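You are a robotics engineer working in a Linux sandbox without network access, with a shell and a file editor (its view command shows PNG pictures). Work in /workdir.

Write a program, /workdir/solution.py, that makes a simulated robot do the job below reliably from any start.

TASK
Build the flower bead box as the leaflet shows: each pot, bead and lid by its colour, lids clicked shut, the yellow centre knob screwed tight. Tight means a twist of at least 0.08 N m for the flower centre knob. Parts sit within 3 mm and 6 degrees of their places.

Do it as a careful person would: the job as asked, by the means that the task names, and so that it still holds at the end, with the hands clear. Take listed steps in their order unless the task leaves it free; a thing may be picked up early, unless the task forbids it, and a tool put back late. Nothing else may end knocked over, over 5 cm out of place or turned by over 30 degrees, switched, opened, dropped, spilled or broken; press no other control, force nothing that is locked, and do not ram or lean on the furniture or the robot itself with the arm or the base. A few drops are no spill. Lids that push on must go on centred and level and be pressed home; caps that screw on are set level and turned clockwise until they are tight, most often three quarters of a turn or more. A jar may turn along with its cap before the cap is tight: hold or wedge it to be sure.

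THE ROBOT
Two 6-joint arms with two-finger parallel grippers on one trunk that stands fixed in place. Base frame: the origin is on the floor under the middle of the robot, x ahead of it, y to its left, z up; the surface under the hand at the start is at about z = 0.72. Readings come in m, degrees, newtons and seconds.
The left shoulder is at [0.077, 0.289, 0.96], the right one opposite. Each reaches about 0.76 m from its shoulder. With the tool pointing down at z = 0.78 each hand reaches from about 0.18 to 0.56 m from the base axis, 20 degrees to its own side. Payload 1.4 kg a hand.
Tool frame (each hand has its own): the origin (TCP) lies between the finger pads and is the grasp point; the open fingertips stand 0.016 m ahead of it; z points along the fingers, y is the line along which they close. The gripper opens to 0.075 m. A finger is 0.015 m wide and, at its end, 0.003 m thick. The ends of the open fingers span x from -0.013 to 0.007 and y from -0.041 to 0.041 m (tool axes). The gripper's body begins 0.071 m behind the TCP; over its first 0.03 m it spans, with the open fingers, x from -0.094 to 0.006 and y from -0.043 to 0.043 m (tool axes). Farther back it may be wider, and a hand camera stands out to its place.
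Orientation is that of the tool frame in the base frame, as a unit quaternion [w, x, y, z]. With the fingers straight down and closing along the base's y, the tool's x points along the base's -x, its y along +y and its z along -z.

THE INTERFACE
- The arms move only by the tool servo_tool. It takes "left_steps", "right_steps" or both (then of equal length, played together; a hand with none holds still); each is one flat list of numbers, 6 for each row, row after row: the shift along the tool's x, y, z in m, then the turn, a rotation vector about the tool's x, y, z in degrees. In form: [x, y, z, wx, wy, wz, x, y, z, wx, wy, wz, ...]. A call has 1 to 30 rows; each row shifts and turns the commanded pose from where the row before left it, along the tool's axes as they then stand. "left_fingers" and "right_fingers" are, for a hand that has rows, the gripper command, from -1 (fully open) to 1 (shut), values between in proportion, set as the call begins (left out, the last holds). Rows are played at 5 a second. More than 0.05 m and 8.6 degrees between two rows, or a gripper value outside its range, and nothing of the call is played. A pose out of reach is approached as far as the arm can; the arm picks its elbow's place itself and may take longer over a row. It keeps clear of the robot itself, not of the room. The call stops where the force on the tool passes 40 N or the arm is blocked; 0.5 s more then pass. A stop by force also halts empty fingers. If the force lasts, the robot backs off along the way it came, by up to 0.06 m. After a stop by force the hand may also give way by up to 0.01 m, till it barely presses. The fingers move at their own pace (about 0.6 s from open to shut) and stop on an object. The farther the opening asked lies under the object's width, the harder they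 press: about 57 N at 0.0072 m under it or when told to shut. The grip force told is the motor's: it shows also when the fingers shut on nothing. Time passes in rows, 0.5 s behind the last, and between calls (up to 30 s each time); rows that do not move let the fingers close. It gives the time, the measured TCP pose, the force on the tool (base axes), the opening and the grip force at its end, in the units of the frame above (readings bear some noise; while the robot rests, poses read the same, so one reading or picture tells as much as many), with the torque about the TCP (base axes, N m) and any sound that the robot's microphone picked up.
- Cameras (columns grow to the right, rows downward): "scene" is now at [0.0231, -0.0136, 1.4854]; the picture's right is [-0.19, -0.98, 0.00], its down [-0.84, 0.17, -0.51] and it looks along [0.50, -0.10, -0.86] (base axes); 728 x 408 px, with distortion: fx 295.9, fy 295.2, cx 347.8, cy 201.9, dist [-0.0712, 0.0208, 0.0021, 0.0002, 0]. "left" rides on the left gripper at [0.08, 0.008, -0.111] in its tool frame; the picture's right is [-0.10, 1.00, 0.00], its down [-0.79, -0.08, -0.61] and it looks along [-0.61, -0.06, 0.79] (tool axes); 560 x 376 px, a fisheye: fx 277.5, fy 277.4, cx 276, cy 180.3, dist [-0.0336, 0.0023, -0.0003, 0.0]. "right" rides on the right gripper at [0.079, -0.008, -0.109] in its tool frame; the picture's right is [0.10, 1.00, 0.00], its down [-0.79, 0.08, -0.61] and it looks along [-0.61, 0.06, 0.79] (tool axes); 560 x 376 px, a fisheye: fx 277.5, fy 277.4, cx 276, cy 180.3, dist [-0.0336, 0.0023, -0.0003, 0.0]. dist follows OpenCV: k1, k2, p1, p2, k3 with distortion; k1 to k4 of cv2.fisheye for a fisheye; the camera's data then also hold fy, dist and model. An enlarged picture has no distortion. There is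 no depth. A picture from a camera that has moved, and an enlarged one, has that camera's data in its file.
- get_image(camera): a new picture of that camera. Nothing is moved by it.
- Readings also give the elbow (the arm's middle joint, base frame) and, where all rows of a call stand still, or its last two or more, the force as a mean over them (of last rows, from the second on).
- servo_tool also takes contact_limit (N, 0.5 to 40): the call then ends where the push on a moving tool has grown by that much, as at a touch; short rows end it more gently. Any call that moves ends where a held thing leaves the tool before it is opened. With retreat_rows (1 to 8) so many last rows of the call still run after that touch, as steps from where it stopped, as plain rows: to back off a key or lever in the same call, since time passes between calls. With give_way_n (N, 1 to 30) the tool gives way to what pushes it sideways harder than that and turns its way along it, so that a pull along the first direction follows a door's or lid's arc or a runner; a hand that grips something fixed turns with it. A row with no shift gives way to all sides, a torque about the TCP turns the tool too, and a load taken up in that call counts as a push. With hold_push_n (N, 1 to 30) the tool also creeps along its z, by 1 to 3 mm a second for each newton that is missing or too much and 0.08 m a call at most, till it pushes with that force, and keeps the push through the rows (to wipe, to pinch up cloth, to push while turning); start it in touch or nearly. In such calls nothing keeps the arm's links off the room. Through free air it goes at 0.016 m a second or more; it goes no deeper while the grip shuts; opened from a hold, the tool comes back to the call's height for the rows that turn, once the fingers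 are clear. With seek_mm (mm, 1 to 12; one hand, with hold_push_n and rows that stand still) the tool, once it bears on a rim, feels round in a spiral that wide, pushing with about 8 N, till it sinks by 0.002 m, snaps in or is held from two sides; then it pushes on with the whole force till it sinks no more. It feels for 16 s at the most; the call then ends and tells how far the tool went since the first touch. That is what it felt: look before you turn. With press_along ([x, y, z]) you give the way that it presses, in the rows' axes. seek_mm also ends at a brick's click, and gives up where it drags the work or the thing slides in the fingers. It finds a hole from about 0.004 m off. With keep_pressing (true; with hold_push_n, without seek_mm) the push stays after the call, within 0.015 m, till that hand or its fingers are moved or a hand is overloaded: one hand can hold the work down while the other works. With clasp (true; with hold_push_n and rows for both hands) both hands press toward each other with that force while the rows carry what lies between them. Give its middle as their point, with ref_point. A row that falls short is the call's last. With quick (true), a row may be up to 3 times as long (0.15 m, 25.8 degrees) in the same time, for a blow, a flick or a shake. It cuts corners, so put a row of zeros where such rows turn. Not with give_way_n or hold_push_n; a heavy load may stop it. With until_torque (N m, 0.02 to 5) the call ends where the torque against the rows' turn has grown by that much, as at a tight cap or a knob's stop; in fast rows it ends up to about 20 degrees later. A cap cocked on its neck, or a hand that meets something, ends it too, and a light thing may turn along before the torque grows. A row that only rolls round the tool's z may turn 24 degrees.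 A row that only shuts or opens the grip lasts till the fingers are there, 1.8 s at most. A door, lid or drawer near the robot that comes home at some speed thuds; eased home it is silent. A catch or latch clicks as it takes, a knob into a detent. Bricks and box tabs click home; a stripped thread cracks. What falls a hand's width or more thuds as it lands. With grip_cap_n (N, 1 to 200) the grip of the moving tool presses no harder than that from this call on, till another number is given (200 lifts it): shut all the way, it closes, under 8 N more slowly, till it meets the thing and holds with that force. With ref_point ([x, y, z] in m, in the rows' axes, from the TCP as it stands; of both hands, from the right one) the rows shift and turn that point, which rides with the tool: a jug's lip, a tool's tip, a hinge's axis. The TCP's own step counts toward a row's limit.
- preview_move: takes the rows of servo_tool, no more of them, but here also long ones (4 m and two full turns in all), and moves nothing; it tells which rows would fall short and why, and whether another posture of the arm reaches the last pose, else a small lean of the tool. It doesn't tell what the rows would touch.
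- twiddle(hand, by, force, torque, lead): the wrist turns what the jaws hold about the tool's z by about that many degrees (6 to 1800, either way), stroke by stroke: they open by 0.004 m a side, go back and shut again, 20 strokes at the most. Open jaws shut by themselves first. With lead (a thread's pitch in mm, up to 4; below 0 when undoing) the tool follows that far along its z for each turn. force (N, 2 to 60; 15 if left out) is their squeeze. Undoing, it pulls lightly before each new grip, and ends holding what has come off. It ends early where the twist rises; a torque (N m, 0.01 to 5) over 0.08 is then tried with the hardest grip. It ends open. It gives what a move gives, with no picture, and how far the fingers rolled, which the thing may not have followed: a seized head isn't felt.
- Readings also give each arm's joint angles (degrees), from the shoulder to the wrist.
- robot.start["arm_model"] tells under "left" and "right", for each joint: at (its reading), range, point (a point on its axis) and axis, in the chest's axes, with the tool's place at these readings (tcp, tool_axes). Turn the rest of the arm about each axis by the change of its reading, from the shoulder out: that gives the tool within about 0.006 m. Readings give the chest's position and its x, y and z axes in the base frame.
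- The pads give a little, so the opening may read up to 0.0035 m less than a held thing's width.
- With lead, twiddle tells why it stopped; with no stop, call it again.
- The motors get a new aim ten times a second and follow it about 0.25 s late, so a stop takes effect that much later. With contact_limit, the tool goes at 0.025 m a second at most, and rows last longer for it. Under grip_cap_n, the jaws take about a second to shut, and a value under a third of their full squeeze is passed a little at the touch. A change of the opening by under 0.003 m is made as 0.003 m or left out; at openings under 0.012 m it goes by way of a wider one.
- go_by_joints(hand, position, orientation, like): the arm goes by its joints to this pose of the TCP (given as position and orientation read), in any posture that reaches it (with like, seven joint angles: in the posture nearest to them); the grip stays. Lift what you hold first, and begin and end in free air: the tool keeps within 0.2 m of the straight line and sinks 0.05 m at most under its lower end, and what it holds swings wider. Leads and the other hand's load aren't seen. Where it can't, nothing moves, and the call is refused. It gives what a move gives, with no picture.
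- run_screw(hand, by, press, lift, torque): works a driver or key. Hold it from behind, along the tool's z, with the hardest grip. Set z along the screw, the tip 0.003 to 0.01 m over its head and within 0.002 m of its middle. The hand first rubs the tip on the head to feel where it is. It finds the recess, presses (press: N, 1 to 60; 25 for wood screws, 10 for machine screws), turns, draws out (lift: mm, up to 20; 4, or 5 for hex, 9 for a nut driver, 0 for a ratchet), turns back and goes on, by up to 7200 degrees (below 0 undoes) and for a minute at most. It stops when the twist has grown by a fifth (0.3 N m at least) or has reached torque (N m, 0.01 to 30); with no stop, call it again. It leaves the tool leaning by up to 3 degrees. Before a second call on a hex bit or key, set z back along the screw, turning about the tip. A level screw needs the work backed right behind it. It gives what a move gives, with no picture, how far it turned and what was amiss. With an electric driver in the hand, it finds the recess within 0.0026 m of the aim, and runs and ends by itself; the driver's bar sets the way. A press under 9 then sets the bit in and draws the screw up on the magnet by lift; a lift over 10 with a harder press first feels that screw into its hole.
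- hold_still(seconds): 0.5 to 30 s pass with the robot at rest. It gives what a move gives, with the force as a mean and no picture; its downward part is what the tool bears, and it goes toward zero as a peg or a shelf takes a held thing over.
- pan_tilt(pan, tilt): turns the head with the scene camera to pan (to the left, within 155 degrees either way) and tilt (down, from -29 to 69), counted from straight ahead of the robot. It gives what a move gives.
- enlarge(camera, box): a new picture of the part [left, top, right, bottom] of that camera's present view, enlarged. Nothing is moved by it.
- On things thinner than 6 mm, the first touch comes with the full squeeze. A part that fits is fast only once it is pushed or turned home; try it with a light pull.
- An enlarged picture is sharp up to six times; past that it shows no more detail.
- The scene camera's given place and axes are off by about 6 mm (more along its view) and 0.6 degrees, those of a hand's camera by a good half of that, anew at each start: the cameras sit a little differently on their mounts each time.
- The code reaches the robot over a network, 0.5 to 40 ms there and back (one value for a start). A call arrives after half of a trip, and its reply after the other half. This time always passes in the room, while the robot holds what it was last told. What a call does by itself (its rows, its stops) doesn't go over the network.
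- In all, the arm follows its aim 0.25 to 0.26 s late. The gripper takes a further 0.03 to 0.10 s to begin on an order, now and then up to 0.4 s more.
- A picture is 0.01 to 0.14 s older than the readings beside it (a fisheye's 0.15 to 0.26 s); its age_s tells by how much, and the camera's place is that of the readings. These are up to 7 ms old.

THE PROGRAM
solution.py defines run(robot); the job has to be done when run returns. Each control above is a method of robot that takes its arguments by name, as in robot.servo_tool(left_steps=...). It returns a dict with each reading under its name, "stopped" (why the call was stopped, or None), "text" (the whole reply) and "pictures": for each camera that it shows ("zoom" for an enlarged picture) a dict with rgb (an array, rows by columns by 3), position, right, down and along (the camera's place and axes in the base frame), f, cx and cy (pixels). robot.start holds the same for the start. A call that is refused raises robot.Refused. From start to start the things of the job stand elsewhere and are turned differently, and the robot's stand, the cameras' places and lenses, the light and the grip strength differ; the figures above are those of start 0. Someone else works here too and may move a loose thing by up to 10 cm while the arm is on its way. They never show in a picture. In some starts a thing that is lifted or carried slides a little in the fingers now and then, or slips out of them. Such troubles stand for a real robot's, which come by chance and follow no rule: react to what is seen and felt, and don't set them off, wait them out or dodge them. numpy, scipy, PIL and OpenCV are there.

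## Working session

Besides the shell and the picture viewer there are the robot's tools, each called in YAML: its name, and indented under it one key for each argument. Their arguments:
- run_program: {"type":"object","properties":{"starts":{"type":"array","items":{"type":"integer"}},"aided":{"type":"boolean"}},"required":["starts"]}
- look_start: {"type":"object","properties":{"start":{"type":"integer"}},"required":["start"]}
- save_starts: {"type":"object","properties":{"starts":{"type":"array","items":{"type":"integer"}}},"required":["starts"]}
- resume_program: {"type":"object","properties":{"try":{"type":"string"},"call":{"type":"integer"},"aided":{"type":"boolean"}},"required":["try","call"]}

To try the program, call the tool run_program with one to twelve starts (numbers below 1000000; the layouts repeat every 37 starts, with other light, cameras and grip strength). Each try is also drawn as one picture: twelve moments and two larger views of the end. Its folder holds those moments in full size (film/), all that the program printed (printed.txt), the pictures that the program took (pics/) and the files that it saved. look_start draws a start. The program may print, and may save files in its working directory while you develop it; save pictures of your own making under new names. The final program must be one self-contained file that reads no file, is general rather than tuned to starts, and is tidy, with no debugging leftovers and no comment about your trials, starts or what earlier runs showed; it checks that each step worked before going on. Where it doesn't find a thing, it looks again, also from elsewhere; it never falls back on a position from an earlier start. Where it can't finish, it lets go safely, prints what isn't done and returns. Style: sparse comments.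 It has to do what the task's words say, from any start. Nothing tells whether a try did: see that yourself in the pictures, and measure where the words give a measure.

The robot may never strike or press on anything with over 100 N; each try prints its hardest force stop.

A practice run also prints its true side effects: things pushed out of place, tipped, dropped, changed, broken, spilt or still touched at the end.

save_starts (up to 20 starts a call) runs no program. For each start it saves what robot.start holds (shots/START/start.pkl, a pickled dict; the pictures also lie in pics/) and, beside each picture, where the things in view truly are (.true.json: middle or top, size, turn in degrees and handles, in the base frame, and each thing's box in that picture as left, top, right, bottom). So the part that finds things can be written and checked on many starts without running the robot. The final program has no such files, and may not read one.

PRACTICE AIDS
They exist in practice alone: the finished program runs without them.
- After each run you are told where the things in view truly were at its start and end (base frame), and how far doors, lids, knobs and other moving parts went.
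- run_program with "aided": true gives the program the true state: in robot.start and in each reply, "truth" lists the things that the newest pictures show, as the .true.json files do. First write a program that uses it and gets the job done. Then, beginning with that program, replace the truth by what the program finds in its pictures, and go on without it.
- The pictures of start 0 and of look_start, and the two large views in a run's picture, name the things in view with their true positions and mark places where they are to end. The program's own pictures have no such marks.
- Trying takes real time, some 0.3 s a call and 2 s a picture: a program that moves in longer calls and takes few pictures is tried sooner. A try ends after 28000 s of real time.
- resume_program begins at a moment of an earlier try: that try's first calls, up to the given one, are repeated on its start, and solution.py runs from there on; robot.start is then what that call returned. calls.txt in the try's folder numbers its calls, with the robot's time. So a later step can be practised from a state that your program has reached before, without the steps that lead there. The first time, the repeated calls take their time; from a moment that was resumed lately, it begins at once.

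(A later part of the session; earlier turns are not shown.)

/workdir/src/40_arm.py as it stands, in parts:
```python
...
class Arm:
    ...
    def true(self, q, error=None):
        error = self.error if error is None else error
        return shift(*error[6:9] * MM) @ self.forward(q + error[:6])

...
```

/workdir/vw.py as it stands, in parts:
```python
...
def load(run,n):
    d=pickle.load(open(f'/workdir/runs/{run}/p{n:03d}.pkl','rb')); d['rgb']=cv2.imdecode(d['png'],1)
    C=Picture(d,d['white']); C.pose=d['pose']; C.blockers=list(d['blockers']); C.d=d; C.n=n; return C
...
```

```bash
cd /workdir && cat src/40_arm.py
```

```text
# ---------------------------------------------------------------- one arm

JOINTS = [0, 1, 3, 4, 5, 6]
OPEN = 75 * MM
DOWN = turn("y", 180)
PLATE = (0.163, 0.766, 0.868)  # the robot's own mounting plate: front edge, underside and top
TIP = np.array([0, 0, 10 * MM])
STIFFNESS = np.array([80, 80, 80, 20, 9, 9])  # of the joints, in N m per radian
FRICTION = np.array([0.65, 0.85, 1.15, 0.8, 0.95, 0.87])  # in degrees by which the aim must lead
RESPONSE = np.array([0.84, 1.15, 1.0, 0.77, 0.82, 0.8])  # travel for each degree of a pulse beyond that


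def tool(position, yaw, lean=0.0):
    """The tool pointing down, its camera on the near side at yaw 0; a lean points it ahead."""
    return shift(*position) @ turn("z", yaw) @ turn("y", -np.asarray(lean)) @ DOWN


def off_plate(points):
    x, z = points[..., 0], points[..., 2]
    return np.maximum(x - PLATE[0], np.maximum(PLATE[1] - z, z - PLATE[2])).min(-1)


def above(T, height):
    """A tool pose raised; close to the plate, it draws away from it as well."""
    return shift(np.clip(PLATE[0] + 0.045 - T[..., 0, 3], 0, 0.8 * height), 0, height) @ T


class Arm:
    def __init__(self, robot, hand):
        self.robot, self.hand = robot, hand
        self.side = 1 if hand == "left" else -1
        model = robot.start["arm_model"][hand]
        at, limits, point, axis = (np.array(model[k])[JOINTS] for k in ("at", "range", "point", "axis"))
        chest = np.array(robot.start["chest position"])[2] * UP
        self.low, self.high = limits.T
        self.base = np.r_[point[0, :2], point[1, 2]] + chest
        self.offset = apart(point[1], point[0])
        upper, fore = point[2] - point[1], point[3] - point[2]
        self.links = np.linalg.norm([upper, fore, np.cross(point[4] - point[3], axis[4])], axis=1)
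        self.bend = at[2] - np.degrees(np.arccos(unit(upper) @ unit(fore)))
        self.reach = np.zeros(3)
        self.reach = apply(inv(self.forward(at)), np.array(model["tcp"]) + chest)
        self.aim = at
        self.error = np.zeros(12)  # joint zeros, base shift, camera tilt
        self.lens_shift = np.zeros(3)
        self.sightings = []
        self.stick = np.zeros((2, 6))  # friction learnt on the spot: alike both ways, and one-sided
        self.snaps = 0
        self.read(robot.start)
        self.lens = Picture(robot.start["pictures"][hand])
        self.lens_mount = inv(self.reading) @ self.lens.pose
        self.white = self.lens.white
        self.load = None  # the part in the fingers, and how it is held:
        self.held = self.trust = self.grip = self.stance = self.width = self.spare = None

    # ---- kinematics

    def forward(self, q):
        q = np.moveaxis(np.asarray(q, float), -1, 0)
        (a, b, c), s = self.links, self.side
        return (shift(*self.base) @ turn("z", -s * q[0]) @ shift(self.offset) @ turn("y", q[1]) @ shift(z=a)
                @ turn("y", q[2] - self.bend) @ shift(z=b) @ turn("y", q[3] + self.bend) @ shift(z=c)
                @ turn("x", s * (90 - q[4])) @ turn("z", -s * q[5]) @ shift(*self.reach))

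    def backward(self, T):
        """Joint angles for tool poses; NaN where they are out of reach."""
        a, b, c = self.links
        wrist = origin(T @ shift(*-self.reach)) - self.base
        azimuth = np.degrees(np.arctan2(wrist[..., 1], wrist[..., 0]))
        R = turn("z", -azimuth) @ T
        pitch = np.arctan2(R[..., 0, 2], R[..., 2, 2]) % (2 * np.pi)
        r = np.hypot(wrist[..., 0], wrist[..., 1]) - self.offset - c * np.sin(pitch)
        z = wrist[..., 2] - c * np.cos(pitch)
        cosine = (r * r + z * z - a * a - b * b) / (2 * a * b)
        elbow = np.arccos(np.where(np.abs(cosine) < 1, cosine, np.nan))
        q2 = np.degrees(np.arctan2(r, z) - np.arctan2(b * np.sin(elbow), a + b * np.cos(elbow)))
        q3 = np.degrees(elbow) + self.bend
        q5 = 90 + self.side * np.degrees(np.arcsin(np.clip(R[..., 1, 2], -1, 1)))
        q6 = self.side * np.degrees(np.arctan2(-R[..., 1, 0], R[..., 1, 1]))
        return np.stack([-self.side * azimuth, q2, q3, np.degrees(pitch) - q2 - q3, q5, q6], -1)

    def true(self, q, error=None):
        error = self.error if error is None else error
        return shift(*error[6:9] * MM) @ self.forward(q + error[:6])

    def joints(self, T):
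        return self.backward(shift(*-self.error[6:9] * MM) @ T) - self.error[:6]

    def room(self, q):
        """Degrees to the nearest joint limit or to a straight elbow."""
        low = np.maximum(self.low, [-180, -180, self.bend + 12, -180, -180, -180])
        return np.nan_to_num(np.minimum(q - low, self.high - q).min(-1), nan=-90)

    @property
    def pose(self):
        return self.true(self.q)

    def read(self, reply):
        """Takes a reply in; the pose reading refines the coarser joint readings."""
        self.reply = reply
        self.gap = reply[self.hand + "_finger_gap"]
        self.snaps += bool(re.search(r"heard:.*(snap|click)", reply["text"]))
        w, x, y, z = reply[self.hand + "_orientation"]
        T = shift(*reply[self.hand + "_position"])
        T[:3, :3] = Rotation.from_quat([x, y, z, w]).as_matrix()
        q = np.array(reply[self.hand + "_joint angles"])[JOINTS]
        near = self.forward(q + np.vstack([np.zeros(6), np.eye(6) * 0.01]))
        e = np.c_[(origin(T) - origin(near)) / 6e-5, rotvec(T @ inv(near)) / 0.04]
        J = (e[0] - e[1:]).T / 0.01
        self.q = q + np.linalg.solve(J.T @ J + np.eye(6) / 0.03 ** 2, J.T @ e[0])
        self.reading = placed(self.forward(self.q), origin(T))

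    # ---- camera

    def lens_fix(self, error=None):
        error = self.error if error is None else error
        return shift(*TIP) @ spin(error[9:]) @ shift(*(self.lens_shift - TIP))

    def look(self, centre=None, radius=0.0):
        """A picture from the hand, enlarged round a point if one is given, in calibrated coordinates."""
        if centre is None:
            data = self.robot.get_image(camera=self.hand)["pictures"][self.hand]
        else:
            self.lens.pose = self.pose @ self.lens_fix() @ self.lens_mount
            uv = np.clip(self.lens.project(centre), 12, self.lens.size - 13)
            half = np.minimum(max(radius / self.lens.scale(centre), 45), np.minimum(uv, self.lens.size - 1 - uv))
            box = [int(v) for v in (*(uv - half), *(uv + half))]
            data = self.robot.enlarge(camera=self.hand, box=box)["pictures"]["zoom"]
        picture = Picture(data, self.white)
        log("    drift", ((picture.eye - origin(self.reading @ self.lens_mount)) * 1e3).round(2))  #D
        picture.pose = self.pose @ self.lens_fix() @ inv(self.reading) @ picture.pose
        body = np.array(list(itertools.product((-94, 6), (-48, 48), (-64, -100)))) * MM
        near, far = (finger(self.gap, s) for s in (1, -1))
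        picture.blockers = [planes(p) @ inv(self.pose) for p in (near, far, body)]
        keep_picture(self, data, picture)  #D
        return picture

    def find_fingertips(self):
        """Measures where the camera sits on the hand."""
        picture = self.look(apply(self.pose, TIP), 52 * MM)
        picture.blockers = []
        shape = make_fingertips(self.gap)
        T, quality = picture.locate(shape, self.pose, 14 * MM, 0.12, slack=(0.03, 0.03, 0.03, 0.2, 0.2, 0.2))
        log("fingertips", self.hand, quality, apply(inv(self.pose) @ T, TIP) - TIP)  #D
        if quality > 0.8:
            self.lens_shift -= apply(inv(self.pose) @ T, TIP) - TIP
        return quality > 0.8

    def sighting(self, T):
        return self.q, inv(self.pose @ self.lens_fix()) @ T

    def learn(self, sightings, height, mark, surveyed, spread):
        """Calibrates on a thing seen standing level; gives its last pose in the new calibration."""
        self.sightings += [(*sighting, height, mark, surveyed, spread) for sighting in sightings]
        q, X, height, marks, surveyed, spread = (np.array(column) for column in zip(*self.sightings))
        same = (marks[:, None] == marks) / spread ** 2
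        same /= same.sum(1, keepdims=True)
        first = same.argmax(1)

        def misfit(error):
            P = self.true(q, error) @ self.lens_fix(error) @ X
            xy = origin(P)[:, :2]
            yaw = wrap(yaw_of(P) - yaw_of(P[first]))
            rows = np.c_[(xy - same @ xy) / (0.8 * MM), (origin(P)[:, 2] - height) / (0.8 * MM),
                         np.degrees(P[:, :2, 2]) / 0.2, (yaw - same @ yaw) / 0.25] / spread[:, None]
            anchor = np.nan_to_num(same @ xy - surveyed) / (3 * MM) * np.sqrt(same.diagonal())[:, None]
            return np.r_[rows.ravel(), anchor.ravel(), error / ([2] * 3 + [3] * 3 + [10, 10, 3] + [0.4] * 3)]

        result = least_squares(misfit, self.error, loss="soft_l1", f_scale=2, max_nfev=30)
        self.error = result.x
        log("  learn", self.hand, len(q), self.error.round(1), "last", result.fun[6 * len(q) - 6:6 * len(q)].round(1))  #D
        return self.true(q[-1]) @ self.lens_fix() @ X[-1]

    # ---- motion

    def rows(self, aims):
        rows = []
        for aim in aims:
            aim = np.clip(aim, self.low + 0.5, self.high - 0.5)
            step = inv(self.forward(self.aim)) @ self.forward(aim)
            n = int(max(np.linalg.norm(origin(step)) / 0.045, np.linalg.norm(rotvec(step)) / 8)) + 1
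            poses = self.forward(np.linspace(self.aim, aim, n + 1))
            steps = inv(poses[:-1]) @ poses[1:]
            rows += np.c_[origin(steps), rotvec(steps)].tolist()
            self.aim = aim
        return rows

    def play(self, aims, gap=None, **options):
        if self.aim is None:
            raise Trouble("the %s arm was stopped" % self.hand)
        rows = self.rows(aims)
        if gap is not None:
            options[self.hand + "_fingers"] = float(np.clip(1 - 2 * gap / OPEN, -1, 1))
        for i in range(0, len(rows), 30):
            self.read(self.robot.servo_tool(**{self.hand + "_steps": sum(rows[i:i + 30], [])}, **options))
            note_reply(self)  #D
            if self.reply["stopped"]:
                self.aim = None
                raise Trouble(self.reply["stopped"])
            if "out of reach" in self.reply["text"]:
                self.aim = None
                if not self.anchor() or i + 30 < len(rows):
                    raise Trouble("the %s arm fell short" % self.hand)

    def anchor(self):
        """Sets the robot's aim to where the arm is. It drifts, and is unknown after a stop."""
        x, y, z, w = Rotation.from_matrix(self.reading[:3, :3]).as_quat()
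        aim = self.backward(self.reading)
        try:
            self.read(self.robot.go_by_joints(hand=self.hand, position=origin(self.reading).tolist(),
                                              orientation=[w, x, y, z], like=self.reply[self.hand + "_joint angles"]))
        except self.robot.Refused as refusal:  #D
            log("REFUSED", refusal)  #D
            return False  #D
        except self.robot.Refused:
            return False
        self.aim = None if self.reply["stopped"] else aim
        return self.aim is not None

    def regain(self):
        for _ in range(4):
            if self.aim is None:
                rise = self.reading[:3, :3].T @ [0.002, 0, 0.012]
                self.read(self.robot.servo_tool(**{self.hand + "_steps": [*rise.tolist(), 0.0, 0.0, 0.0] * 4}))
                self.anchor()
        if self.aim is None:
            raise Trouble("the %s arm is stuck" % self.hand)

    def bearing(self, q, force):
        """What to add to the joints' aims so that the fingertips press straight down."""
        z = apply(self.true(np.asarray(q)[..., None, :] + np.vstack([np.zeros(6), np.eye(6) * 0.01])), [TIP])[..., 0, 2]
        return np.degrees(force * (z[..., :1] - z[..., 1:]) / np.radians(0.01) / STIFFNESS)

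    def friction(self, q, way):
        weight = np.sin(np.radians(q)) * [0, 1, 0, 0, 0, 0]  # the shoulder's grows with the arm's reach
        return FRICTION + weight * (1.47 - 0.42 * way) + self.stick[0] + way * self.stick[1]

    def follow(self, path, pace, gap=None, push=0.0):
        """Runs along joint angles, leading each joint by its friction."""
        if not np.isfinite(path).all():
            raise Trouble("out of reach")
        steps = inv(self.forward(path[:-1])) @ self.forward(path[1:])
        length = np.r_[0, np.cumsum(np.maximum(np.linalg.norm(origin(steps), axis=1),
                                               np.linalg.norm(rotvec(steps), axis=1) * 0.005) + 1e-9)]
        t = np.arange(int(length[-1] / pace) + (4 if length[-1] > 2 * pace else 2)) + 0.5
        at = np.r_[0, np.cumsum(np.minimum(np.minimum(t / 2.5, t[::-1] / 3.5), 1))]
        at *= length[-1] / at[-1]
        q = np.stack([np.interp(at, length, path[:, j]) for j in range(6)], 1)
        rate = np.diff(q, axis=0) / np.diff(at)[:, None] * min(length[-1], 0.03)
        lead = np.tanh(rate / 0.3) * 0.65 * self.friction(q[1:], np.sign(rate))
        q = q + self.bearing(q, push)
        self.play([*(q[1:] + lead), q[-1] + lead[-1], q[-1]], gap)

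    def straight(self, start, goal, n=12):
        t = np.linspace(0, 1, n)[:, None]
        poses = self.true(start + t * (self.joints(goal) - start))
        return self.joints(placed(poses, origin(poses[0]) + t * (origin(goal) - origin(poses[0]))))

    def move(self, goal, pace=0.015, gap=None):
        self.follow(self.straight(self.q, goal), pace, gap)

    def plate_room(self, q, points):
        """How far the hand is from the mounting plate, both as it is and as the robot reads it."""
        return np.minimum(*(off_plate(apply(T, points)) for T in (self.true(q), self.forward(q))))

    def travel(self, goal, floor, pace=0.035, gap=None):
        """Goes up to the height floor, across and down to the goal."""
        self.anchor()
        self.stick *= [[0.6], [0.25]]
        start, t = self.pose, np.linspace(0, 1, 30)[:, None]
        for height in floor + np.arange(0, 0.13, 0.02):
            a, b = (above(T, max(height - T[2, 3], 0)) for T in (start, goal))
            across = self.joints(a) + t * (self.joints(b) - self.joints(a))
            poses = self.true(across)
            even = self.joints(raised(poses, a[2, 3] + t[:, 0] * (b[2, 3] - a[2, 3]) - poses[:, 2, 3]))
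            across = np.where((self.room(even) > 0)[:, None], even, across)
            if self.plate_room(across, hand_points(max(self.gap, gap or 0))).min() > -2 * MM:
                path = np.vstack([self.straight(self.q, a), across, self.straight(across[-1], goal)])
                return self.follow(path, pace, gap)
        raise Trouble("no clear way for the %s arm" % self.hand)

    def nudge(self, change):
        """A short pulse past each joint's friction; the friction is learnt from the result."""
        before, way = self.q, np.sign(change) * (np.abs(change) > 0.035)
        beyond = 0.14 * np.log(np.expm1(np.maximum(np.abs(change), 0.03) / RESPONSE / 0.14))
        pulse = way * (self.friction(before, way) + beyond)
        self.play([before + pulse, before + pulse, before + change * np.abs(way)])
        short = np.clip(way * (before + change - self.q), -0.5, 0.5)
        self.stick = np.clip(self.stick + [0.25 * short, 0.45 * short * way], -0.7, 0.7)
        log("    nudge", change.round(2), (self.q - before).round(2), self.stick[:, 1].round(2))  #D

    def settle(self, goal, point=TIP, within=1.0 * MM, tilt=1.2, depth=None, tries=10):
        """Brings a point of the tool to its goal, if it can with the joints that move most evenly."""
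        scale = np.array([within, within, depth or within, tilt, tilt, tilt])
        for _ in range(tries + 1):
            near = self.true(self.q + np.vstack([np.zeros(6), np.eye(6) * 0.01]))
            e = np.c_[apply(goal, point) - apply(near, [point])[:, 0], rotvec(goal @ inv(near))] / scale
            worst = max(np.hypot(*e[0, :2]), np.hypot(*e[0, 3:5]), abs(e[0, 2]), abs(e[0, 5]))
            log("    settle", (e[0] * scale * [1e3, 1e3, 1e3, 1, 1, 1]).round(1))  #D
            if worst < 1 or _ == tries:
                return worst < 1
            weight = np.array([1, 1, 1, 0.15, 0.15, 0.5])
            J = (e[0] - e[1:]).T / 0.01
            for used in ([1, 3, 4, 5], [0, 1, 3, 4, 5], [1, 2, 3, 4, 5], [0, 1, 2, 3, 4, 5]):
                change = np.zeros(6)
                change[used] = np.linalg.lstsq(J[:, used] * weight[:, None], e[0] * weight, rcond=None)[0]
                if np.linalg.norm(e[0] - J @ change) < 0.75:
                    break
            self.nudge(change * min(1, 2.5 / np.abs(change).max()))

    def push(self, force):
        self.play([self.q + self.bearing(self.q, force)] * 3)

    def set_gap(self, gap):
        order = {self.hand + "_steps": [0.0] * 6, self.hand + "_fingers": float(np.clip(1 - 2 * gap / OPEN, -1, 1))}
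        self.read(self.robot.servo_tool(**order))

    def shut(self, force):
        self.play([self.aim] * 2, 0.0, grip_cap_n=force)
```

```bash
cd /workdir && cat src/10_geom.py src/20_shapes.py
```

```text
"""Builds the flower bead box: foot, five pots, five beads, five lids and the centre knob.

Lengths are in metres and angles in degrees. Poses are 4x4 matrices. The scene camera gives the
layout; the hand cameras calibrate the arms and guide every grasp and insertion.
"""
import collections
import functools
import itertools
import re

import cv2
import numpy as np
from scipy.optimize import least_squares
from scipy.spatial import ConvexHull
from scipy.spatial.transform import Rotation

MM = 0.001
TABLE = 0.72
MAT = TABLE + 6 * MM
COLOURS = ("red", "purple", "blue", "teal", "orange")  # anticlockwise round the foot
UP = np.array([0.0, 0.0, 1.0])


class Trouble(Exception):
    """A step did not go as planned."""


# ---------------------------------------------------------------- geometry

def unit(v):
    return v / (np.linalg.norm(v, axis=-1, keepdims=True) + 1e-12)


def wrap(angle):
    return (angle + 180) % 360 - 180


def shift(x=0.0, y=0.0, z=0.0):
    xyz = np.stack(np.broadcast_arrays(x, y, z), -1)
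    T = np.tile(np.eye(4), xyz.shape[:-1] + (1, 1))
    T[..., :3, 3] = xyz
    return T


def turn(axis, angle):
    a = np.radians(angle)
    i, j = {"x": (1, 2), "y": (2, 0), "z": (0, 1)}[axis]
    T = np.tile(np.eye(4), np.shape(a) + (1, 1))
    T[..., i, i] = T[..., j, j] = np.cos(a)
    T[..., j, i] = np.sin(a)
    T[..., i, j] = -np.sin(a)
    return T


def spin(vector):
    T = np.eye(4)
    T[:3, :3] = cv2.Rodrigues(np.radians(np.asarray(vector, float)))[0]
    return T


def rotvec(T):
    return Rotation.from_matrix(T[..., :3, :3]).as_rotvec(degrees=True)


def inv(T):
    return np.linalg.inv(T)


def apply(T, points):
    return np.asarray(points) @ np.swapaxes(T[..., :3, :3], -1, -2) + (
        T[..., :3, 3] if T.ndim == 2 else T[..., None, :3, 3])


def origin(T):
    return T[..., :3, 3]


def placed(T, position):
    T = T.copy()
    T[..., :3, 3] = position
    return T


def yaw_of(T):
    return np.degrees(np.arctan2(T[..., 1, 0], T[..., 0, 0]))


def tilt_of(T):
    return np.degrees(np.arccos(np.clip(T[..., 2, 2], -1, 1)))


def level(T):
    return shift(*origin(T)) @ turn("z", yaw_of(T))


def raised(T, height):
    return shift(z=height) @ T


def apart(a, b):
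    return np.linalg.norm(np.asarray(a)[..., :2] - np.asarray(b)[..., :2], axis=-1)


def circle(radius, n=32):
    a = np.arange(n) * 2 * np.pi / n
    return np.c_[np.cos(a), np.sin(a)] * np.reshape(radius, (-1, 1))


def normals(outline):
    d = unit(np.roll(outline, -1, 0) - outline)
    return np.c_[d[:, 1], -d[:, 0]]


def grow(outline, by):
    n = normals(outline)
    m = np.roll(n, 1, 0)
    return outline + by * (n + m) / (1 + (n * m).sum(1))[:, None]


def lift(outline, *heights):
    return np.vstack([np.c_[outline, np.full(len(outline), z)] for z in heights])


def planes(points):
    return np.unique(ConvexHull(points).equations.round(7), axis=0)
# ---------------------------------------------------------------- shapes

def line(points, step, closed=False, outward=None):
    """Edge samples: place, direction, and the normal of a face that must be in view (or zero)."""
    rows = []
    ends = np.roll(points, -1, 0) if closed else points[1:]
    for i, (a, b) in enumerate(zip(points, ends)):
        n = max(1, int(round(np.linalg.norm(b - a) / step)))
        face = np.zeros(3) if outward is None else outward[i]
        rows += [np.r_[a + (b - a) * (k + 0.5) / n, unit(b - a), face] for k in range(n)]
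    return np.array(rows)


def ring(outline, z, side=0, step=2 * MM):
    """A level edge; side 1 where its wall faces the eye, -1 where it faces away, 0 all round."""
    return line(lift(outline, z), step, True, side * lift(normals(outline), 0))


def moved(E, T):
    return np.c_[apply(T, E[:, :3]), E[:, 3:6] @ T[:3, :3].T, E[:, 6:9] @ T[:3, :3].T]


class Shape:
    def __init__(self, edges, bodies=(), hides=None, skin=None):
        self.fixed, self.skin = np.vstack(edges), skin  # skin: points that show the part's colour
        self.bodies = [planes(b) for b in bodies]
        self.corners = np.vstack(bodies) if bodies else None
        self.solids = self.bodies if hides is None else [planes(b) for b in hides]

    def edges(self, eye):
        return self.fixed

    def solids_at(self, T):
        return [s @ inv(T) for s in self.solids]

    def distance(self, T, points):
        local = apply(inv(T), points.reshape(-1, 3))
        near = np.min([(local @ b[:, :3].T + b[:, 3]).max(1) for b in self.bodies], 0)
        return near.reshape(points.shape[:-1])


class Bead(Shape):
    """A barrel: its outline moves with the eye. The origin is its middle."""

    def __init__(self, waist=9.63 * MM, flat=6.18 * MM, half=8.24 * MM, mouth=3.54 * MM):
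        self.ends = [line(lift(circle(r, 24), half), 1, True) for r in (flat, mouth)]
        self.ends.append(line(lift(circle(flat, 24), -half), 1, True, lift(normals(circle(1, 24)), -0.8)))
        body = np.vstack([lift(circle(flat, 12), half, -half), lift(circle(waist, 12), half / 3, -half / 3)])
        super().__init__(self.ends, [body], [], lift(circle(4.5 * MM, 12), 0, half / 2))
        self.half = half
        self.radii = np.array([waist, waist, half / np.sqrt(1 - (flat / waist) ** 2)])

    def edges(self, eye):
        e = eye / self.radii
        u = unit(np.cross(e, [0.3, 0.9, 0.1]))
        basis = np.array([u, np.cross(unit(e), u)]) * np.sqrt(1 - 1 / (e @ e))
        rim = (circle(1, 48) @ basis + e / (e @ e)) * self.radii
        E = np.c_[rim, unit(np.roll(rim, -1, 0) - np.roll(rim, 1, 0)), np.zeros((48, 3))]
        ends = self.fixed if abs(eye[2]) > 2 * self.half else np.vstack([self.ends[2], moved(self.ends[2], turn("x", 180))])
        return np.vstack([moved(ends, turn("x", 180 * (eye[2] < 0))), E[np.abs(rim[:, 2]) < 0.95 * self.half]])


ARC = np.radians(np.arange(-6, 7) * 21)
PETAL = np.vstack([np.c_[np.cos(ARC), np.sin(ARC)] * 23, [[-35, 5], [-35, -5]]]) * MM
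SEATS = {c: turn("z", 72 * i) @ shift(59 * MM, 0, 11 * MM) for i, c in enumerate(COLOURS)}


def make_pot(height=24 * MM, wall=3.08 * MM):
    edges = [ring(PETAL, height), ring(grow(PETAL, -wall), height), ring(PETAL, 1 * MM, 1)]
    return Shape(edges, [lift(PETAL, 0, height)], skin=lift(grow(PETAL, -2 * wall), height, height / 2))


def make_lid(top=7.5 * MM, under=6.4 * MM, gem=23 * MM, table=4.46 * MM):
    edges = [ring(PETAL, top, -1), ring(PETAL, under, 1), ring(circle(table, 8), gem, step=1 * MM)]
    stone = np.vstack([lift(circle(7.5 * MM, 8), top, 19 * MM), lift(circle(table, 8), gem)])
    return Shape(edges, [lift(PETAL, 0, top), stone], skin=lift(grow(PETAL, -4 * MM), top))


def make_knob(flange=27.8 * MM, thick=2.85 * MM, top=18 * MM, grip=15 * MM, wave=0.8 * MM):
    lobes = circle(grip + wave * np.cos(np.arange(80) * np.pi / 4), 80)
    edges = [ring(circle(flange), thick), ring(circle(flange), 0, 1), ring(lobes, top)]
    return Shape(edges, [lift(circle(flange, 16), 0, thick), lift(circle(grip + wave, 16), thick, top)],
                 [lift(circle(grip, 16), thick, top)], lift(circle(grip, 16), thick, top))


def make_foot():
    lobe = np.vstack([ring(circle(33.1 * MM), 9 * MM, step=3 * MM), ring(circle(33.1 * MM), 2 * MM, 1, 3 * MM)])
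    seat = np.vstack([ring(circle(11.9 * MM, 24), 11 * MM), lobe[lobe[:, 0] > -3 * MM],
                      ring(grow(PETAL, 3.4 * MM), 16.9 * MM, step=4 * MM),
                      ring(grow(PETAL, 1.85 * MM), 17.35 * MM, step=4 * MM)])
    spots = [T @ shift(z=-11 * MM) for T in SEATS.values()]
    edges = [moved(seat, T) for T in spots] + [ring(circle(12 * MM), 39.6 * MM), ring(circle(3 * MM, 16), 49.7 * MM)]
    post = [lift(circle(12 * MM, 16), 0, 39.6 * MM), lift(circle(4 * MM, 8), 39.6 * MM, 49.7 * MM)]
    return Shape(edges, post + [apply(T, lift(circle(33 * MM, 12), 0, 17 * MM)) for T in spots], post,
                 lift(circle(9 * MM, 12), 20 * MM, 30 * MM))


def make_fingertips(gap):
    lines = (((4, 0, 16), (-4, 0, 16), 1), ((-8, 0, 12), (-20, 0, -3), 2),
             ((7, 3.54, 12), (7, 6.38, -4), 1.4), ((7, 1.7, 16.1), (7, 2.7, 16.1), 0.25))
    return Shape([line((np.array([a, b]) * MM + [0, gap / 2, 0]) * [1, side, 1], step * MM)
                  for a, b, step in lines for side in (1, -1)])


def finger(gap, side):
    """Points on one finger, in the tool frame, from its tip to its base."""
    points = []
    for s in (0, 3, 7, 12, 18, 26, 36, 48, 62, 77):
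        for k in np.linspace(0, 1, 3 + s // 10):
            x = 7 - k * (11 + min(s, 4) + 0.8 * s)
            points += [(x, y, 16 - s) for y in (0, 3 + s * (0.2 + 0.22 * k * min(s / 40, 1)))]
    return (np.array(points) * MM + [0, gap / 2, 0]) * [1, side, 1]


def hand_points(gap):
    body = itertools.product((-96, -44, 6), (-68, 0, 68), (-71, -85, -100))
    camera = itertools.product((62, 100), (-18, 18), (-98, -140))
    motor = lift(circle(38, 8) + [-44, 0], -130, -170, -210)
    return np.vstack([finger(gap, 1), finger(gap, -1), np.vstack([*body, *camera, motor]) * MM])


SHAPES = {"pot": make_pot(), "lid": make_lid(), "bead": Bead(), "knob": make_knob(), "foot": make_foot()}
```

```bash
cd /workdir && cat src/50_scene.py; cat dbg.py drv3.py lib.py t8.py
```

```text
# ---------------------------------------------------------------- the table

REST = {"pot": 0.0, "lid": 0.0, "bead": 8.2 * MM, "lying": 9.6 * MM, "knob": 0.0, "foot": 0.0}  # origin's height
RADIUS = {"pot": 35 * MM, "lid": 35 * MM, "bead": 10 * MM, "knob": 28 * MM, "foot": 92 * MM}
REPEAT = {"pot": 360, "lid": 360, "bead": 0.01, "lying": 180, "knob": 36, "foot": 360}  # looks the same after this turn
HOME = {"pot": 0.0, "bead": 11.2 * MM, "lid": 18.2 * MM, "knob": 41.2 * MM, "foot": 0.0}  # above its seat or the table
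PERCH = {"pot": 14 * MM, "bead": 20 * MM, "lid": 32 * MM, "knob": 45 * MM}  # about how high it lands on the foot
HIDDEN = 0.235  # nearer than this, the plate may hide a thing from the scene camera
LEVEL = (0.02, 0.02, 0.002, 0.5, 0.5, 10)


def better(*fits):
    return max(fits, key=lambda fit: fit[1])


class Part:
    def __init__(self, kind, colour):
        self.kind, self.colour, self.shape = kind, colour, SHAPES[kind]
        self.pose = None
        self.surveyed = None  # its place in the scene camera, until it is touched
        self.mark = 0  # changes whenever it may have moved
        self.home = SEATS.get(colour, np.eye(4)) @ shift(z=HOME[kind])  # its place in the foot's frame
        self.fitted = None  # its pose on the foot

    def __str__(self):
        return "%s %s" % (self.colour, self.kind)

    @property
    def stance(self):
        return "lying" if self.kind == "bead" and 50 < tilt_of(self.pose) < 130 else self.kind

    @property
    def frame(self):
        """A level frame at the part; a lying bead's x runs along its hole."""
        return level(self.pose @ turn("y", -90) if self.stance == "lying" else self.pose)

    def put(self, pose, surveyed=False):
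        self.pose, self.mark = pose, next(Table.marks)
        self.surveyed = origin(pose)[:2] if surveyed else np.full(2, np.nan)


class Table:
    """Where the mat and the parts are."""
    marks = itertools.count(1)

    def __init__(self, robot):
        self.robot = robot
        self.foot, self.knob = Part("foot", "pink"), Part("knob", "yellow")
        self.parts = {(k, c): Part(k, c) for k in ("pot", "bead", "lid") for c in COLOURS}
        self.parts.update({("knob", "yellow"): self.knob, ("foot", "pink"): self.foot})
        self.lens = None

    def off_mat(self, p):
        """Distance from the mat's edge, below zero on the mat."""
        p = np.asarray(p)
        return (np.abs((p[..., :2] - self.mat_centre) @ self.mat_axes) - self.mat_half).max(-1)

    def surface(self, p):
        return np.where(self.off_mat(p) < 0, MAT, TABLE)

    def where(self, part):
        return part.pose if part.fitted is None else self.foot.pose @ part.fitted

    def others(self, *excepted):
        return [(p, self.where(p)) for p in self.parts.values() if p not in excepted and self.where(p) is not None]

    def block(self, picture, *excepted):
        for part, T in self.others(*excepted):
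            if part.fitted is None or self.foot not in excepted:
                picture.blockers += [b @ inv(T) for b in part.shape.solids or part.shape.bodies]
        return picture

    def assembly(self):
        """The foot with what is fitted on it, as one shape."""
        shape = Shape([self.foot.shape.fixed])
        shape.solids = list(self.foot.shape.solids)
        for part in self.parts.values():
            if part.fitted is not None and part.kind != "bead":
                shape.solids += [b @ inv(part.fitted) for b in part.shape.bodies]
                if part.kind != "knob":
                    shape.fixed = np.vstack([shape.fixed, moved(part.shape.fixed, part.fitted)])
        return shape

    def find_mat(self, picture):
        xs, ys = np.arange(0.2, 0.95, 0.002), np.arange(-0.8, 0.8, 0.002)
        grid = np.stack(np.broadcast_arrays(xs[:, None], ys, MAT), -1)
        uv = picture.project(grid)
        green = picture.sample(picture.mask("mat") * np.float32(1), uv)[..., 0] * picture.inside(uv) > 0.5
        green = cv2.morphologyEx(green.astype(np.uint8), cv2.MORPH_OPEN, np.ones((3, 21), np.uint8))
        outline = max(cv2.findContours(green, cv2.RETR_EXTERNAL, cv2.CHAIN_APPROX_NONE)[0], key=cv2.contourArea)
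        corners = cv2.boxPoints(cv2.minAreaRect(outline))[:, ::-1] * 0.002 + [xs[0], ys[0]]
        sides = sorted([corners[1] - corners[0], corners[2] - corners[1]], key=np.linalg.norm)
        self.mat_centre, self.mat_axes = corners.mean(0), unit(np.array(sides)).T
        self.mat_half = np.linalg.norm(sides, axis=1) / 2 + MM
        self.front, self.back = self.mat_centre[0] + np.array([-1, 1]) * self.mat_half[0]

    def zoom(self, points):
        uv = self.lens.project(points)
        box = [int(v) for v in (*np.maximum(uv.min(0), 0), *np.minimum(uv.max(0), self.lens.size - 1))]
        data = self.robot.enlarge(camera="scene", box=box)["pictures"]["zoom"]
        picture = Picture(data, self.lens.white)
        keep_picture(None, data, picture)  #D
        return picture

    def overview(self):
        """Enlarged scene pictures that cover the work area."""
        if self.lens is None:
            self.robot.pan_tilt(pan=0, tilt=60)
            self.lens = Picture(self.robot.get_image(camera="scene")["pictures"]["scene"])
            self.find_mat(self.lens)
        rows = ((0.19, self.front + 0.08), (self.front - 0.03, self.back - 0.03))
        return [self.zoom([(x, self.mat_centre[1] + y + dy, MAT) for x in xs for dy in (-0.22, 0.22)])
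                for xs in rows for y in (-0.31, 0, 0.31)]

    def patches(self, picture, colour):
        return [(p, area) for p, area, cut in picture.blobs(colour, TABLE + 15 * MM)
                if not cut and area > 0.6e-4 and 0.12 < p[0] < self.back - 0.015
                and abs(p[1] - self.mat_centre[1]) < 0.6]

    def spot_foot(self, picture):
        """Finds the ring of five colours, then the foot's edges; gives the pose and how well it fits."""
        seats = np.array([complex(*origin(T)[:2]) for T in SEATS.values()])
        dots = [np.array([complex(*p[:2]) for p, _ in self.patches(picture, c)] + [9]) for c in COLOURS]
        best = 0.09, None, None
        for i, j in itertools.combinations(range(5), 2):
            for a, b in itertools.product(dots[i][:-1], dots[j][:-1]):
                way = np.exp(1j * np.angle((b - a) / (seats[j] - seats[i])))
                middle = (a + b - way * (seats[i] + seats[j])) / 2
                wanted = middle + way * seats
                nearest = np.array([d[np.abs(d - w).argmin()] for d, w in zip(dots, wanted)])
                misses = np.minimum(np.abs(nearest - wanted), 0.03)
                if misses.sum() < best[0]:
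                    T = shift(middle.real, middle.imag, self.surface((middle.real, middle.imag)))
                    best = misses.sum(), T @ turn("z", np.angle(way, deg=True)), np.where(misses < 0.03, nearest, np.nan)
        _, T, found = best
        if T is None:
            return None, 0.0
        if picture.eye[2] > 1.2:
            return picture.locate(self.assembly(), T, 0.025, 0, range(-12, 13, 3), slack=LEVEL)
        seen = np.isfinite(found)
        points = origin(np.array(list(SEATS.values())))[seen]
        uv = picture.project(lift(np.c_[found.real, found.imag][seen], TABLE + 15 * MM))

        def pose(x):
            return shift(*x[:3] * MM) @ T @ spin(x[3:])

        def misfit(x):
            miss = (picture.project(apply(pose(x), points)) - uv) * picture.scale(origin(T)) / MM
            return np.r_[miss.ravel(), x / [30, 30, 15, 3, 3, 10]]

        T = pose(least_squares(misfit, np.zeros(6), loss="soft_l1").x)
        return picture.locate(self.assembly(), T, 6 * MM, 0.04, (-2, 0, 2), 2.5)

    def find_foot(self, pictures):
        T, quality = better(*map(self.spot_foot, pictures))
        if quality > 0.4:
            self.foot.put(placed(level(T), [*origin(T)[:2], self.surface(origin(T))]), True)
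            log("  foot at", origin(T), yaw_of(T), quality)  #D
        return quality > 0.4

    def find_loose(self, pictures):
        """The best sighting of each part that is not on the foot."""
        best = {}
        for picture, colour in itertools.product(pictures, COLOURS + ("yellow",)):
            for p, area in self.patches(picture, colour):
                if apart(p, origin(self.foot.pose)) < 0.08 or apart(p, picture.eye) > 1.3 * (picture.eye[2] - TABLE):
                    continue
                kinds = ["knob"] if colour == "yellow" else ["bead"] if area < 7e-4 else ["pot", "lid"]
                sightings = []
                for kind in kinds:
                    part, floor = self.parts[kind, colour], self.surface(p)
                    middle = picture.ground(picture.project(p), floor + (12 if kind == "pot" else 8) * MM)
                    T = shift(*middle[:2], floor + REST[kind])
                    if kind == "bead":
                        sightings.append((min(area / 2.8e-4, 2.8e-4 / area), part, T))
                    elif area > 10e-4:
                        yaws = range(0, 36 if kind == "knob" else 360, 9)
                        T, quality = picture.locate(part.shape, T, 12 * MM, 0, yaws, slack=LEVEL)
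                        sightings.append((quality, part, T))
                        show(str(part), picture, T, quality)  #D
                        if quality > 0.9:
                            break
                quality, part, T = max(sightings, key=lambda item: item[0], default=(0, None, None))
                if quality > best.get(part, (0.45,))[0] and part.fitted is None:
                    best[part] = quality, T
        return {part: T for part, (_, T) in best.items()}
import pickle, time
np.set_printoptions(precision=4, suppress=True, linewidth=200)
KEEP = []; TAU = []
CLOCK = [0.0]
def log(*a):
    print('%.0f' % CLOCK[0], *[round(float(x), 3) if isinstance(x, (float, np.floating)) else x for x in a], file=open('log.txt', 'a'))
def keep_picture(arm, data, picture):
    KEEP.append(1); picture.n = len(KEEP)
    d = {k: v for k, v in data.items() if k != 'rgb'}; d['png'] = cv2.imencode('.png', data['rgb'])[1]
    d.update(pose=picture.pose, white=picture.white, blockers=picture.blockers)
    if arm: d.update(tool=arm.pose, gap=arm.gap, q=arm.q, hand=arm.hand, truth=arm.reply.get('truth'))
    pickle.dump(d, open('p%03d.pkl' % picture.n, 'wb'))
def note_reply(arm):
    CLOCK[0] = arm.reply['time_s']
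    if arm.aim is not None and not arm.reply['stopped']:
        near = arm.forward(arm.q + np.vstack([np.zeros(6), np.eye(6) * 0.01]))
        J = np.c_[origin(near[1:]) - origin(near[0]), np.radians(rotvec(near[1:] @ inv(near[0])))] / np.radians(0.01)
        w = np.r_[arm.reply[arm.hand + '_wrist_force'], arm.reply[arm.hand + '_moment']]
        TAU.append((arm.hand, CLOCK[0], arm.aim - arm.q, J @ w, w, arm.q)); pickle.dump(TAU[-1], open('tau.pkl', 'ab'))
    extra = [l for l in arm.reply['text'].split('\n') if not l.startswith(("left_", "right_", "left joints", "right joints", "time_s", "chest", "head", "truth", "stops so"))]
    if extra: log('   REPLY', ' | '.join(extra)[:300])
def show(tag, picture, T, quality):
    log('  see', tag, 'p%d' % picture.n, 'q', quality, (origin(T) * 1e3).round(1), 'yaw', round(float(yaw_of(T)), 1), 'tilt', round(float(tilt_of(T)), 1))
    pickle.dump((tag, picture.n, T, quality), open('fits.pkl', 'ab'))
import traceback, os
class Counted:
    def __init__(s, robot): s.r = robot; s.n = 0; s.start = robot.start; s.Refused = robot.Refused
    def __getattr__(s, name):
        f = getattr(s.r, name)
        def g(**k):
            s.n += 1
            return f(**k)
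        return g
def checkpoint(job, tag):
    skip = ('load', 'robot', 'parts', 'foot', 'knob', 'shape', 'lens', 'arms', 'table', 'plan', 'clicked')
    own = lambda o: {k: v for k, v in vars(o).items() if k not in skip}
    pickle.dump(dict(job=own(job), clicked=[p.colour for p in job.clicked], site=job.plan.site, loads=[a.load and (a.load.kind, a.load.colour) for a in job.arms], arms=[own(a) for a in job.arms], table=own(job.table), parts={k: own(p) for k, p in job.table.parts.items()},
                     lens=vars(job.table.lens), start=job.robot.start, n=job.robot.n, mark=next(Table.marks)), open('ck_%s.pkl' % tag, 'wb'))
    log('CHECKPOINT', tag, 'call', job.robot.n)
def restore(robot, path):
    d = pickle.load(open(path, 'rb')); robot.start = d['start']; robot.n = d['n']; job = Job(robot); vars(job).update(d['job']); vars(job.table).update(d['table'])
    job.table.lens = Picture.__new__(Picture); vars(job.table.lens).update(d['lens']); Table.marks = itertools.count(d['mark'])
    for a, v in zip(job.arms, d['arms']): vars(a).update(v)
    for k, v in d['parts'].items(): vars(job.table.parts[k]).update(v)
    for a, k in zip(job.arms, d.get('loads', [None] * 2)): a.load = k and job.table.parts[k]
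    job.plan.site = d.get('site'); job.clicked = {job.table.parts['lid', c] for c in d.get('clicked', [])}
    return job

RESUME = None
STRIP = False
T0 = time.time()
def strip_test(job):
    log('STRIP TEST')
    centre = origin(job.foot.pose @ HOME["knob"])
    arm = min(job.arms, key=lambda arm: apart(origin(arm.pose), centre))
    first, last = job.plan.sweep(arm, centre)
    yaw = job.regrip(arm, first)
    for k in range(22):
        arm.follow(job.arc(arm, yaw - 4 * k, yaw - 4 * k - 4), 0.038, push=14)
        arm.play([arm.aim] * 4)
        log("  strip", arm.q[5].round(1), (arm.aim - arm.q)[5].round(2), arm.reply[arm.hand + "_moment"][2], arm.reply[arm.hand + "_wrist_force"])
    arm.play([arm.q] * 2, 52 * MM)
    arm.move(raised(arm.pose, 0.03), 0.01)
    job.gauge(arm)
def run(robot):
    robot = Counted(robot)
    job = restore(robot, RESUME) if RESUME else Job(robot)
    try:
        job.build()
        print("The box is built.")
        if STRIP and int(origin(job.foot.pose)[1] * 1e6) % 2: strip_test(job)
    except (Trouble, robot.Refused) as trouble:
        print("Stopped: %s. Not done: %s." % (trouble, job.undone()[:1]))
    except Exception:
        print(traceback.format_exc()[-900:]); log(traceback.format_exc())
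    finally:
        log('END real', round(time.time() - T0), 'cpu', round(time.process_time()))
        job.let_go()
import glob,pickle,sys,time,os
from PIL import Image
import numpy as np
np.set_printoptions(precision=4,suppress=True,linewidth=200)
for _f in sorted(glob.glob('/workdir/src/*.py')): exec(compile(open(_f).read(),_f,'exec'))
def log(*a): print(*a)
def draw(C,shape,T,s=2,im=None,col=(255,255,0)):
    if im is None: im=cv2.resize(C.rgb,None,fx=s,fy=s,interpolation=cv2.INTER_CUBIC)
    for u in C.project(apply(T,C.edges(shape,T)[:,:3])): cv2.circle(im,(int((u[0]+0.5)*s*4-2),int((u[1]+0.5)*s*4-2)),4,col,-1,cv2.LINE_AA,2)
    return im
def save(ims,cols=None,out='/workdir/m.png',w=None):
    if w: ims=[cv2.resize(i,(w,int(w*i.shape[0]/i.shape[1])),interpolation=cv2.INTER_AREA) for i in ims]
    cols=cols or len(ims); h=max(i.shape[0] for i in ims); w=max(i.shape[1] for i in ims)
    W=np.zeros((h*((len(ims)+cols-1)//cols),w*cols,3),np.uint8)
    for k,i in enumerate(ims): W[k//cols*h:k//cols*h+i.shape[0],k%cols*w:k%cols*w+i.shape[1]]=i
    Image.fromarray(W).save(out)
def shapefit(make,x0,free,pics,Ts,slack=(0.02,0.02,0.02,10,10,10),rounds=6,reach=1.5e-3):
    """alternates pose fits and a joint linearised step on shape parameters (edge counts may vary)"""
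    x=np.array(x0,float); Ts=list(Ts); T0=list(Ts)
    for it in range(rounds):
        sh=make(x); H=np.eye(len(free))*0.3; g=np.zeros(len(free)); qs=[]; rs=[]
        for i,C in enumerate(pics):
            Ts[i],q=C.fit(sh,Ts[i],reach if it<rounds-2 else reach/4,slack,T0[i]); qs.append(q)
            E,uv,n,w=C.last; T=Ts[i]; P=apply(T,E[:,:3]); now=C.project(P); r=((uv-now)*n).sum(1); rs.append(np.sqrt((w*r*r).sum()/w.sum()))
            G=np.stack([((C.project(P+1e-5*d)-now)*n).sum(1)*1e5 for d in np.eye(3)],1); J=np.c_[G,np.cross(P-origin(T),G)]
            eye=apply(inv(T),C.eye); A=sh.edges(eye); idx=[np.argmin(np.abs(A-e).sum(1)) for e in E]; S=[]
            for k in free:
                y=x.copy(); y[k]+=1e-4; B=make(y).edges(eye); S.append((((B-A)[idx,:3]@T[:3,:3].T)*G).sum(1)/1e-4 if len(A)==len(B) else 0*r)
            S=np.array(S).T; JJ=(J.T*w)@J+np.diag(1/np.r_[slack[:3],np.radians(slack[3:])]**2); JS=(J.T*w)@S
            H+=(S.T*w)@S-JS.T@np.linalg.solve(JJ,JS); g+=S.T@(w*r)-JS.T@np.linalg.solve(JJ,J.T@(w*r))*0
        x[free]+=np.linalg.solve(H,g)
    print('x',x.round(2),'sd',np.sqrt(np.diag(np.linalg.inv(H))).round(2),'q',np.round(qs,2),'rms',np.round(rs,2))
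    return x,Ts
from lib import *
import lib
lib.show=lambda *a:0
class Rb: pass
for s in map(int,sys.argv[1:]):
    rb=Rb(); rb.start=pickle.load(open(f'shots/{s}/start.pkl','rb')); job=Job(rb); t=job.table
    D=pickle.load(open(f'runs/012_start{s}/out.pkl','rb')); t.lens=Picture(D['full']); t.find_mat(t.lens)
    pics=[Picture(D[i],t.lens.white) for i in range(3)]; print(t.find_foot(pics),origin(t.foot.pose))
    for p,T in t.find_loose(pics).items(): p.put(T)
    x=min(0.335,t.front-0.098) if t.front>0.385 else t.front+0.068
    site=shift(x,0,t.surface((x,0))); t0=time.time()
    T=job.plan.route(t.foot,site@turn('z',np.array([0,72])),False)[2]; t.foot.pose=T
    print([job.plan.sweep(a,origin(T@HOME['knob'])) for a in job.arms],[len(job.plan.views(a,origin(T@SEATS['red'])+[0,0,0.03],((0, -20), (70, -10), (-70, -10)), 0.15)) for a in job.arms])
    for c in COLOURS:
        p=t.parts['bead',c]
        if p.pose is None: continue
        keep=p.pose; p.pose=raised(keep,1.4*MM)@turn('z',np.random.uniform(0,180))@turn('y',90)
        w=raised(job.plan.spots_for(p,30),0.5*MM); w=np.vstack([w@turn('y',a) for a in (-TIP_UP,TIP_UP)])
        try: job.plan.route(p,w,False)
        except Trouble as e: print(e,origin(keep))
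        p.pose=keep
    print(time.time()-t0)
```

```bash
cd /workdir && ls shots | tr '\n' ' '; ls shots/0 shots/0/pics; python3 - <<'E'
import json,glob,os
for s in sorted(map(int,os.listdir('shots'))):
    things={}
    for f in glob.glob(f'shots/{s}/pics/*.true.json'):
        d=json.load(open(f))
        if s==0 and not things: print(str(d)[:600])
        for t in (d if isinstance(d,list) else d.get('things',d)):
            things[t['name']]=t
    near=[(n.replace('flower ',''),[round(v,3) for v in (t.get('middle') or t.get('top'))[:2]]) for n,t in things.items() if (t.get('middle') or t.get('top'))[0]<0.26]
    print(s,len(things),near)
E
ls runs/025_start46 | head -30; ls runs/025_start46/*ck* runs/025_start55/*ck*
```

```text
0 1 10 11 12 13 14 15 16 17 18 19 2 3 4 5 6 7 8 9 shots/0:
pics
start.pkl

shots/0/pics:
000_left.json
000_left.png
000_left.true.json
000_right.json
000_right.png
000_right.true.json
000_scene.json
000_scene.png
000_scene.true.json
{'time_s': 0.0, 'things': [{'name': 'flower box foot', 'centre': [0.526, -0.08, 0.751], 'size': [0.178, 0.173, 0.05], 'yaw': -90.0, 'tilt': 0, 'foot_top_z': [0.726, 0.776], 'box': [309, 163, 367, 213]}, {'name': 'round bead', 'centre': [0.475, 0.065, 0.734], 'size': [0.019, 0.019, 0.016], 'yaw': -155.0, 'tilt': 0, 'foot_top_z': [0.726, 0.742]}, {'name': 'petal pot', 'centre': [0.45, 0.203, 0.738], 'size': [0.046, 0.058, 0.024], 'yaw': -120.0, 'tilt': 0, 'foot_top_z': [0.726, 0.75], 'box': [237, 213, 256, 233]}, {'name': 'petal pot', 'centre': [0.535, 0.246, 0.738], 'size': [0.046, 0.058, 0.024
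calls.txt
ck_findingtheparts.pkl
ck_thebluepot.pkl
ck_thefoot.pkl
ck_theorangepot.pkl
ck_thepurplepot.pkl
ck_theredbead.pkl
ck_theredpot.pkl
ck_thetealpot.pkl
film
film.png
fits.pkl
log.txt
p001.pkl
p002.pkl
p003.pkl
p004.pkl
p005.pkl
p006.pkl
p007.pkl
p008.pkl
p009.pkl
p010.pkl
p011.pkl
p012.pkl
p013.pkl
p014.pkl
p015.pkl
p016.pkl
p017.pkl
runs/025_start46/ck_findingtheparts.pkl
runs/025_start46/ck_thebluepot.pkl
runs/025_start46/ck_thefoot.pkl
runs/025_start46/ck_theorangepot.pkl
runs/025_start46/ck_thepurplepot.pkl
runs/025_start46/ck_theredbead.pkl
runs/025_start46/ck_theredpot.pkl
runs/025_start46/ck_thetealpot.pkl
runs/025_start55/ck_findingtheparts.pkl
runs/025_start55/ck_thebluepot.pkl
runs/025_start55/ck_thefoot.pkl
runs/025_start55/ck_theorangepot.pkl
runs/025_start55/ck_thepurplepot.pkl
runs/025_start55/ck_theredbead.pkl
runs/025_start55/ck_theredpot.pkl
runs/025_start55/ck_thetealpot.pklTraceback (most recent call last):
  File "<stdin>", line 9, in <module>
TypeError: 'NoneType' object is not subscriptable
```

```bash
cd /workdir && python3 - <<'E'
import json,glob,os
for s in sorted(map(int,os.listdir('shots'))):
    things={}
    for f in glob.glob(f'shots/{s}/pics/*.true.json'):
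        for t in json.load(open(f))['things']:
            if 'centre' in t: things[tuple(t['centre'])]=t
    near=[(t['name'].split()[-1],list(c[:2])) for c,t in things.items() if c[0]<0.26]
    print(s,len(things),near)
E
ls runs/*/ck_findingtheparts.pkl | tr '\n' ' '
```

```text
0 16 []
1 16 [('bead', [0.233, 0.157])]
2 16 []
3 16 []
4 16 []
5 16 []
6 16 []
7 16 []
8 16 []
9 16 [('bead', [0.181, -0.022])]
10 16 []
11 16 []
12 16 []
13 16 []
14 16 []
15 16 []
16 16 []
17 16 []
18 16 [('bead', [0.189, 0.145])]
19 16 []
runs/021_start0/ck_findingtheparts.pkl runs/021_start15/ck_findingtheparts.pkl runs/021_start16/ck_findingtheparts.pkl runs/021_start6/ck_findingtheparts.pkl runs/021_start7/ck_findingtheparts.pkl runs/021_start9/ck_findingtheparts.pkl runs/023_start0/ck_findingtheparts.pkl runs/023_start10/ck_findingtheparts.pkl runs/023_start11/ck_findingtheparts.pkl runs/023_start12/ck_findingtheparts.pkl runs/023_start16/ck_findingtheparts.pkl runs/023_start2/ck_findingtheparts.pkl runs/023_start3/ck_findingtheparts.pkl runs/023_start4/ck_findingtheparts.pkl runs/023_start5/ck_findingtheparts.pkl runs/023_start6/ck_findingtheparts.pkl runs/023_start7/ck_findingtheparts.pkl runs/023_start8/ck_findingtheparts.pkl runs/025_start38/ck_findingtheparts.pkl runs/025_start39/ck_findingtheparts.pkl runs/025_start42/ck_findingtheparts.pkl runs/025_start45/ck_findingtheparts.pkl runs/025_start46/ck_findingtheparts.pkl runs/025_start50/ck_findingtheparts.pkl runs/025_start51/ck_findingtheparts.pkl runs/025_start52/ck_findingtheparts.pkl runs/025_start53/ck_findingtheparts.pkl runs/025_start54/ck_findingtheparts.pkl runs/025_start55/ck_findingtheparts.pkl runs/025_start56/ck_findingtheparts.pkl 
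```

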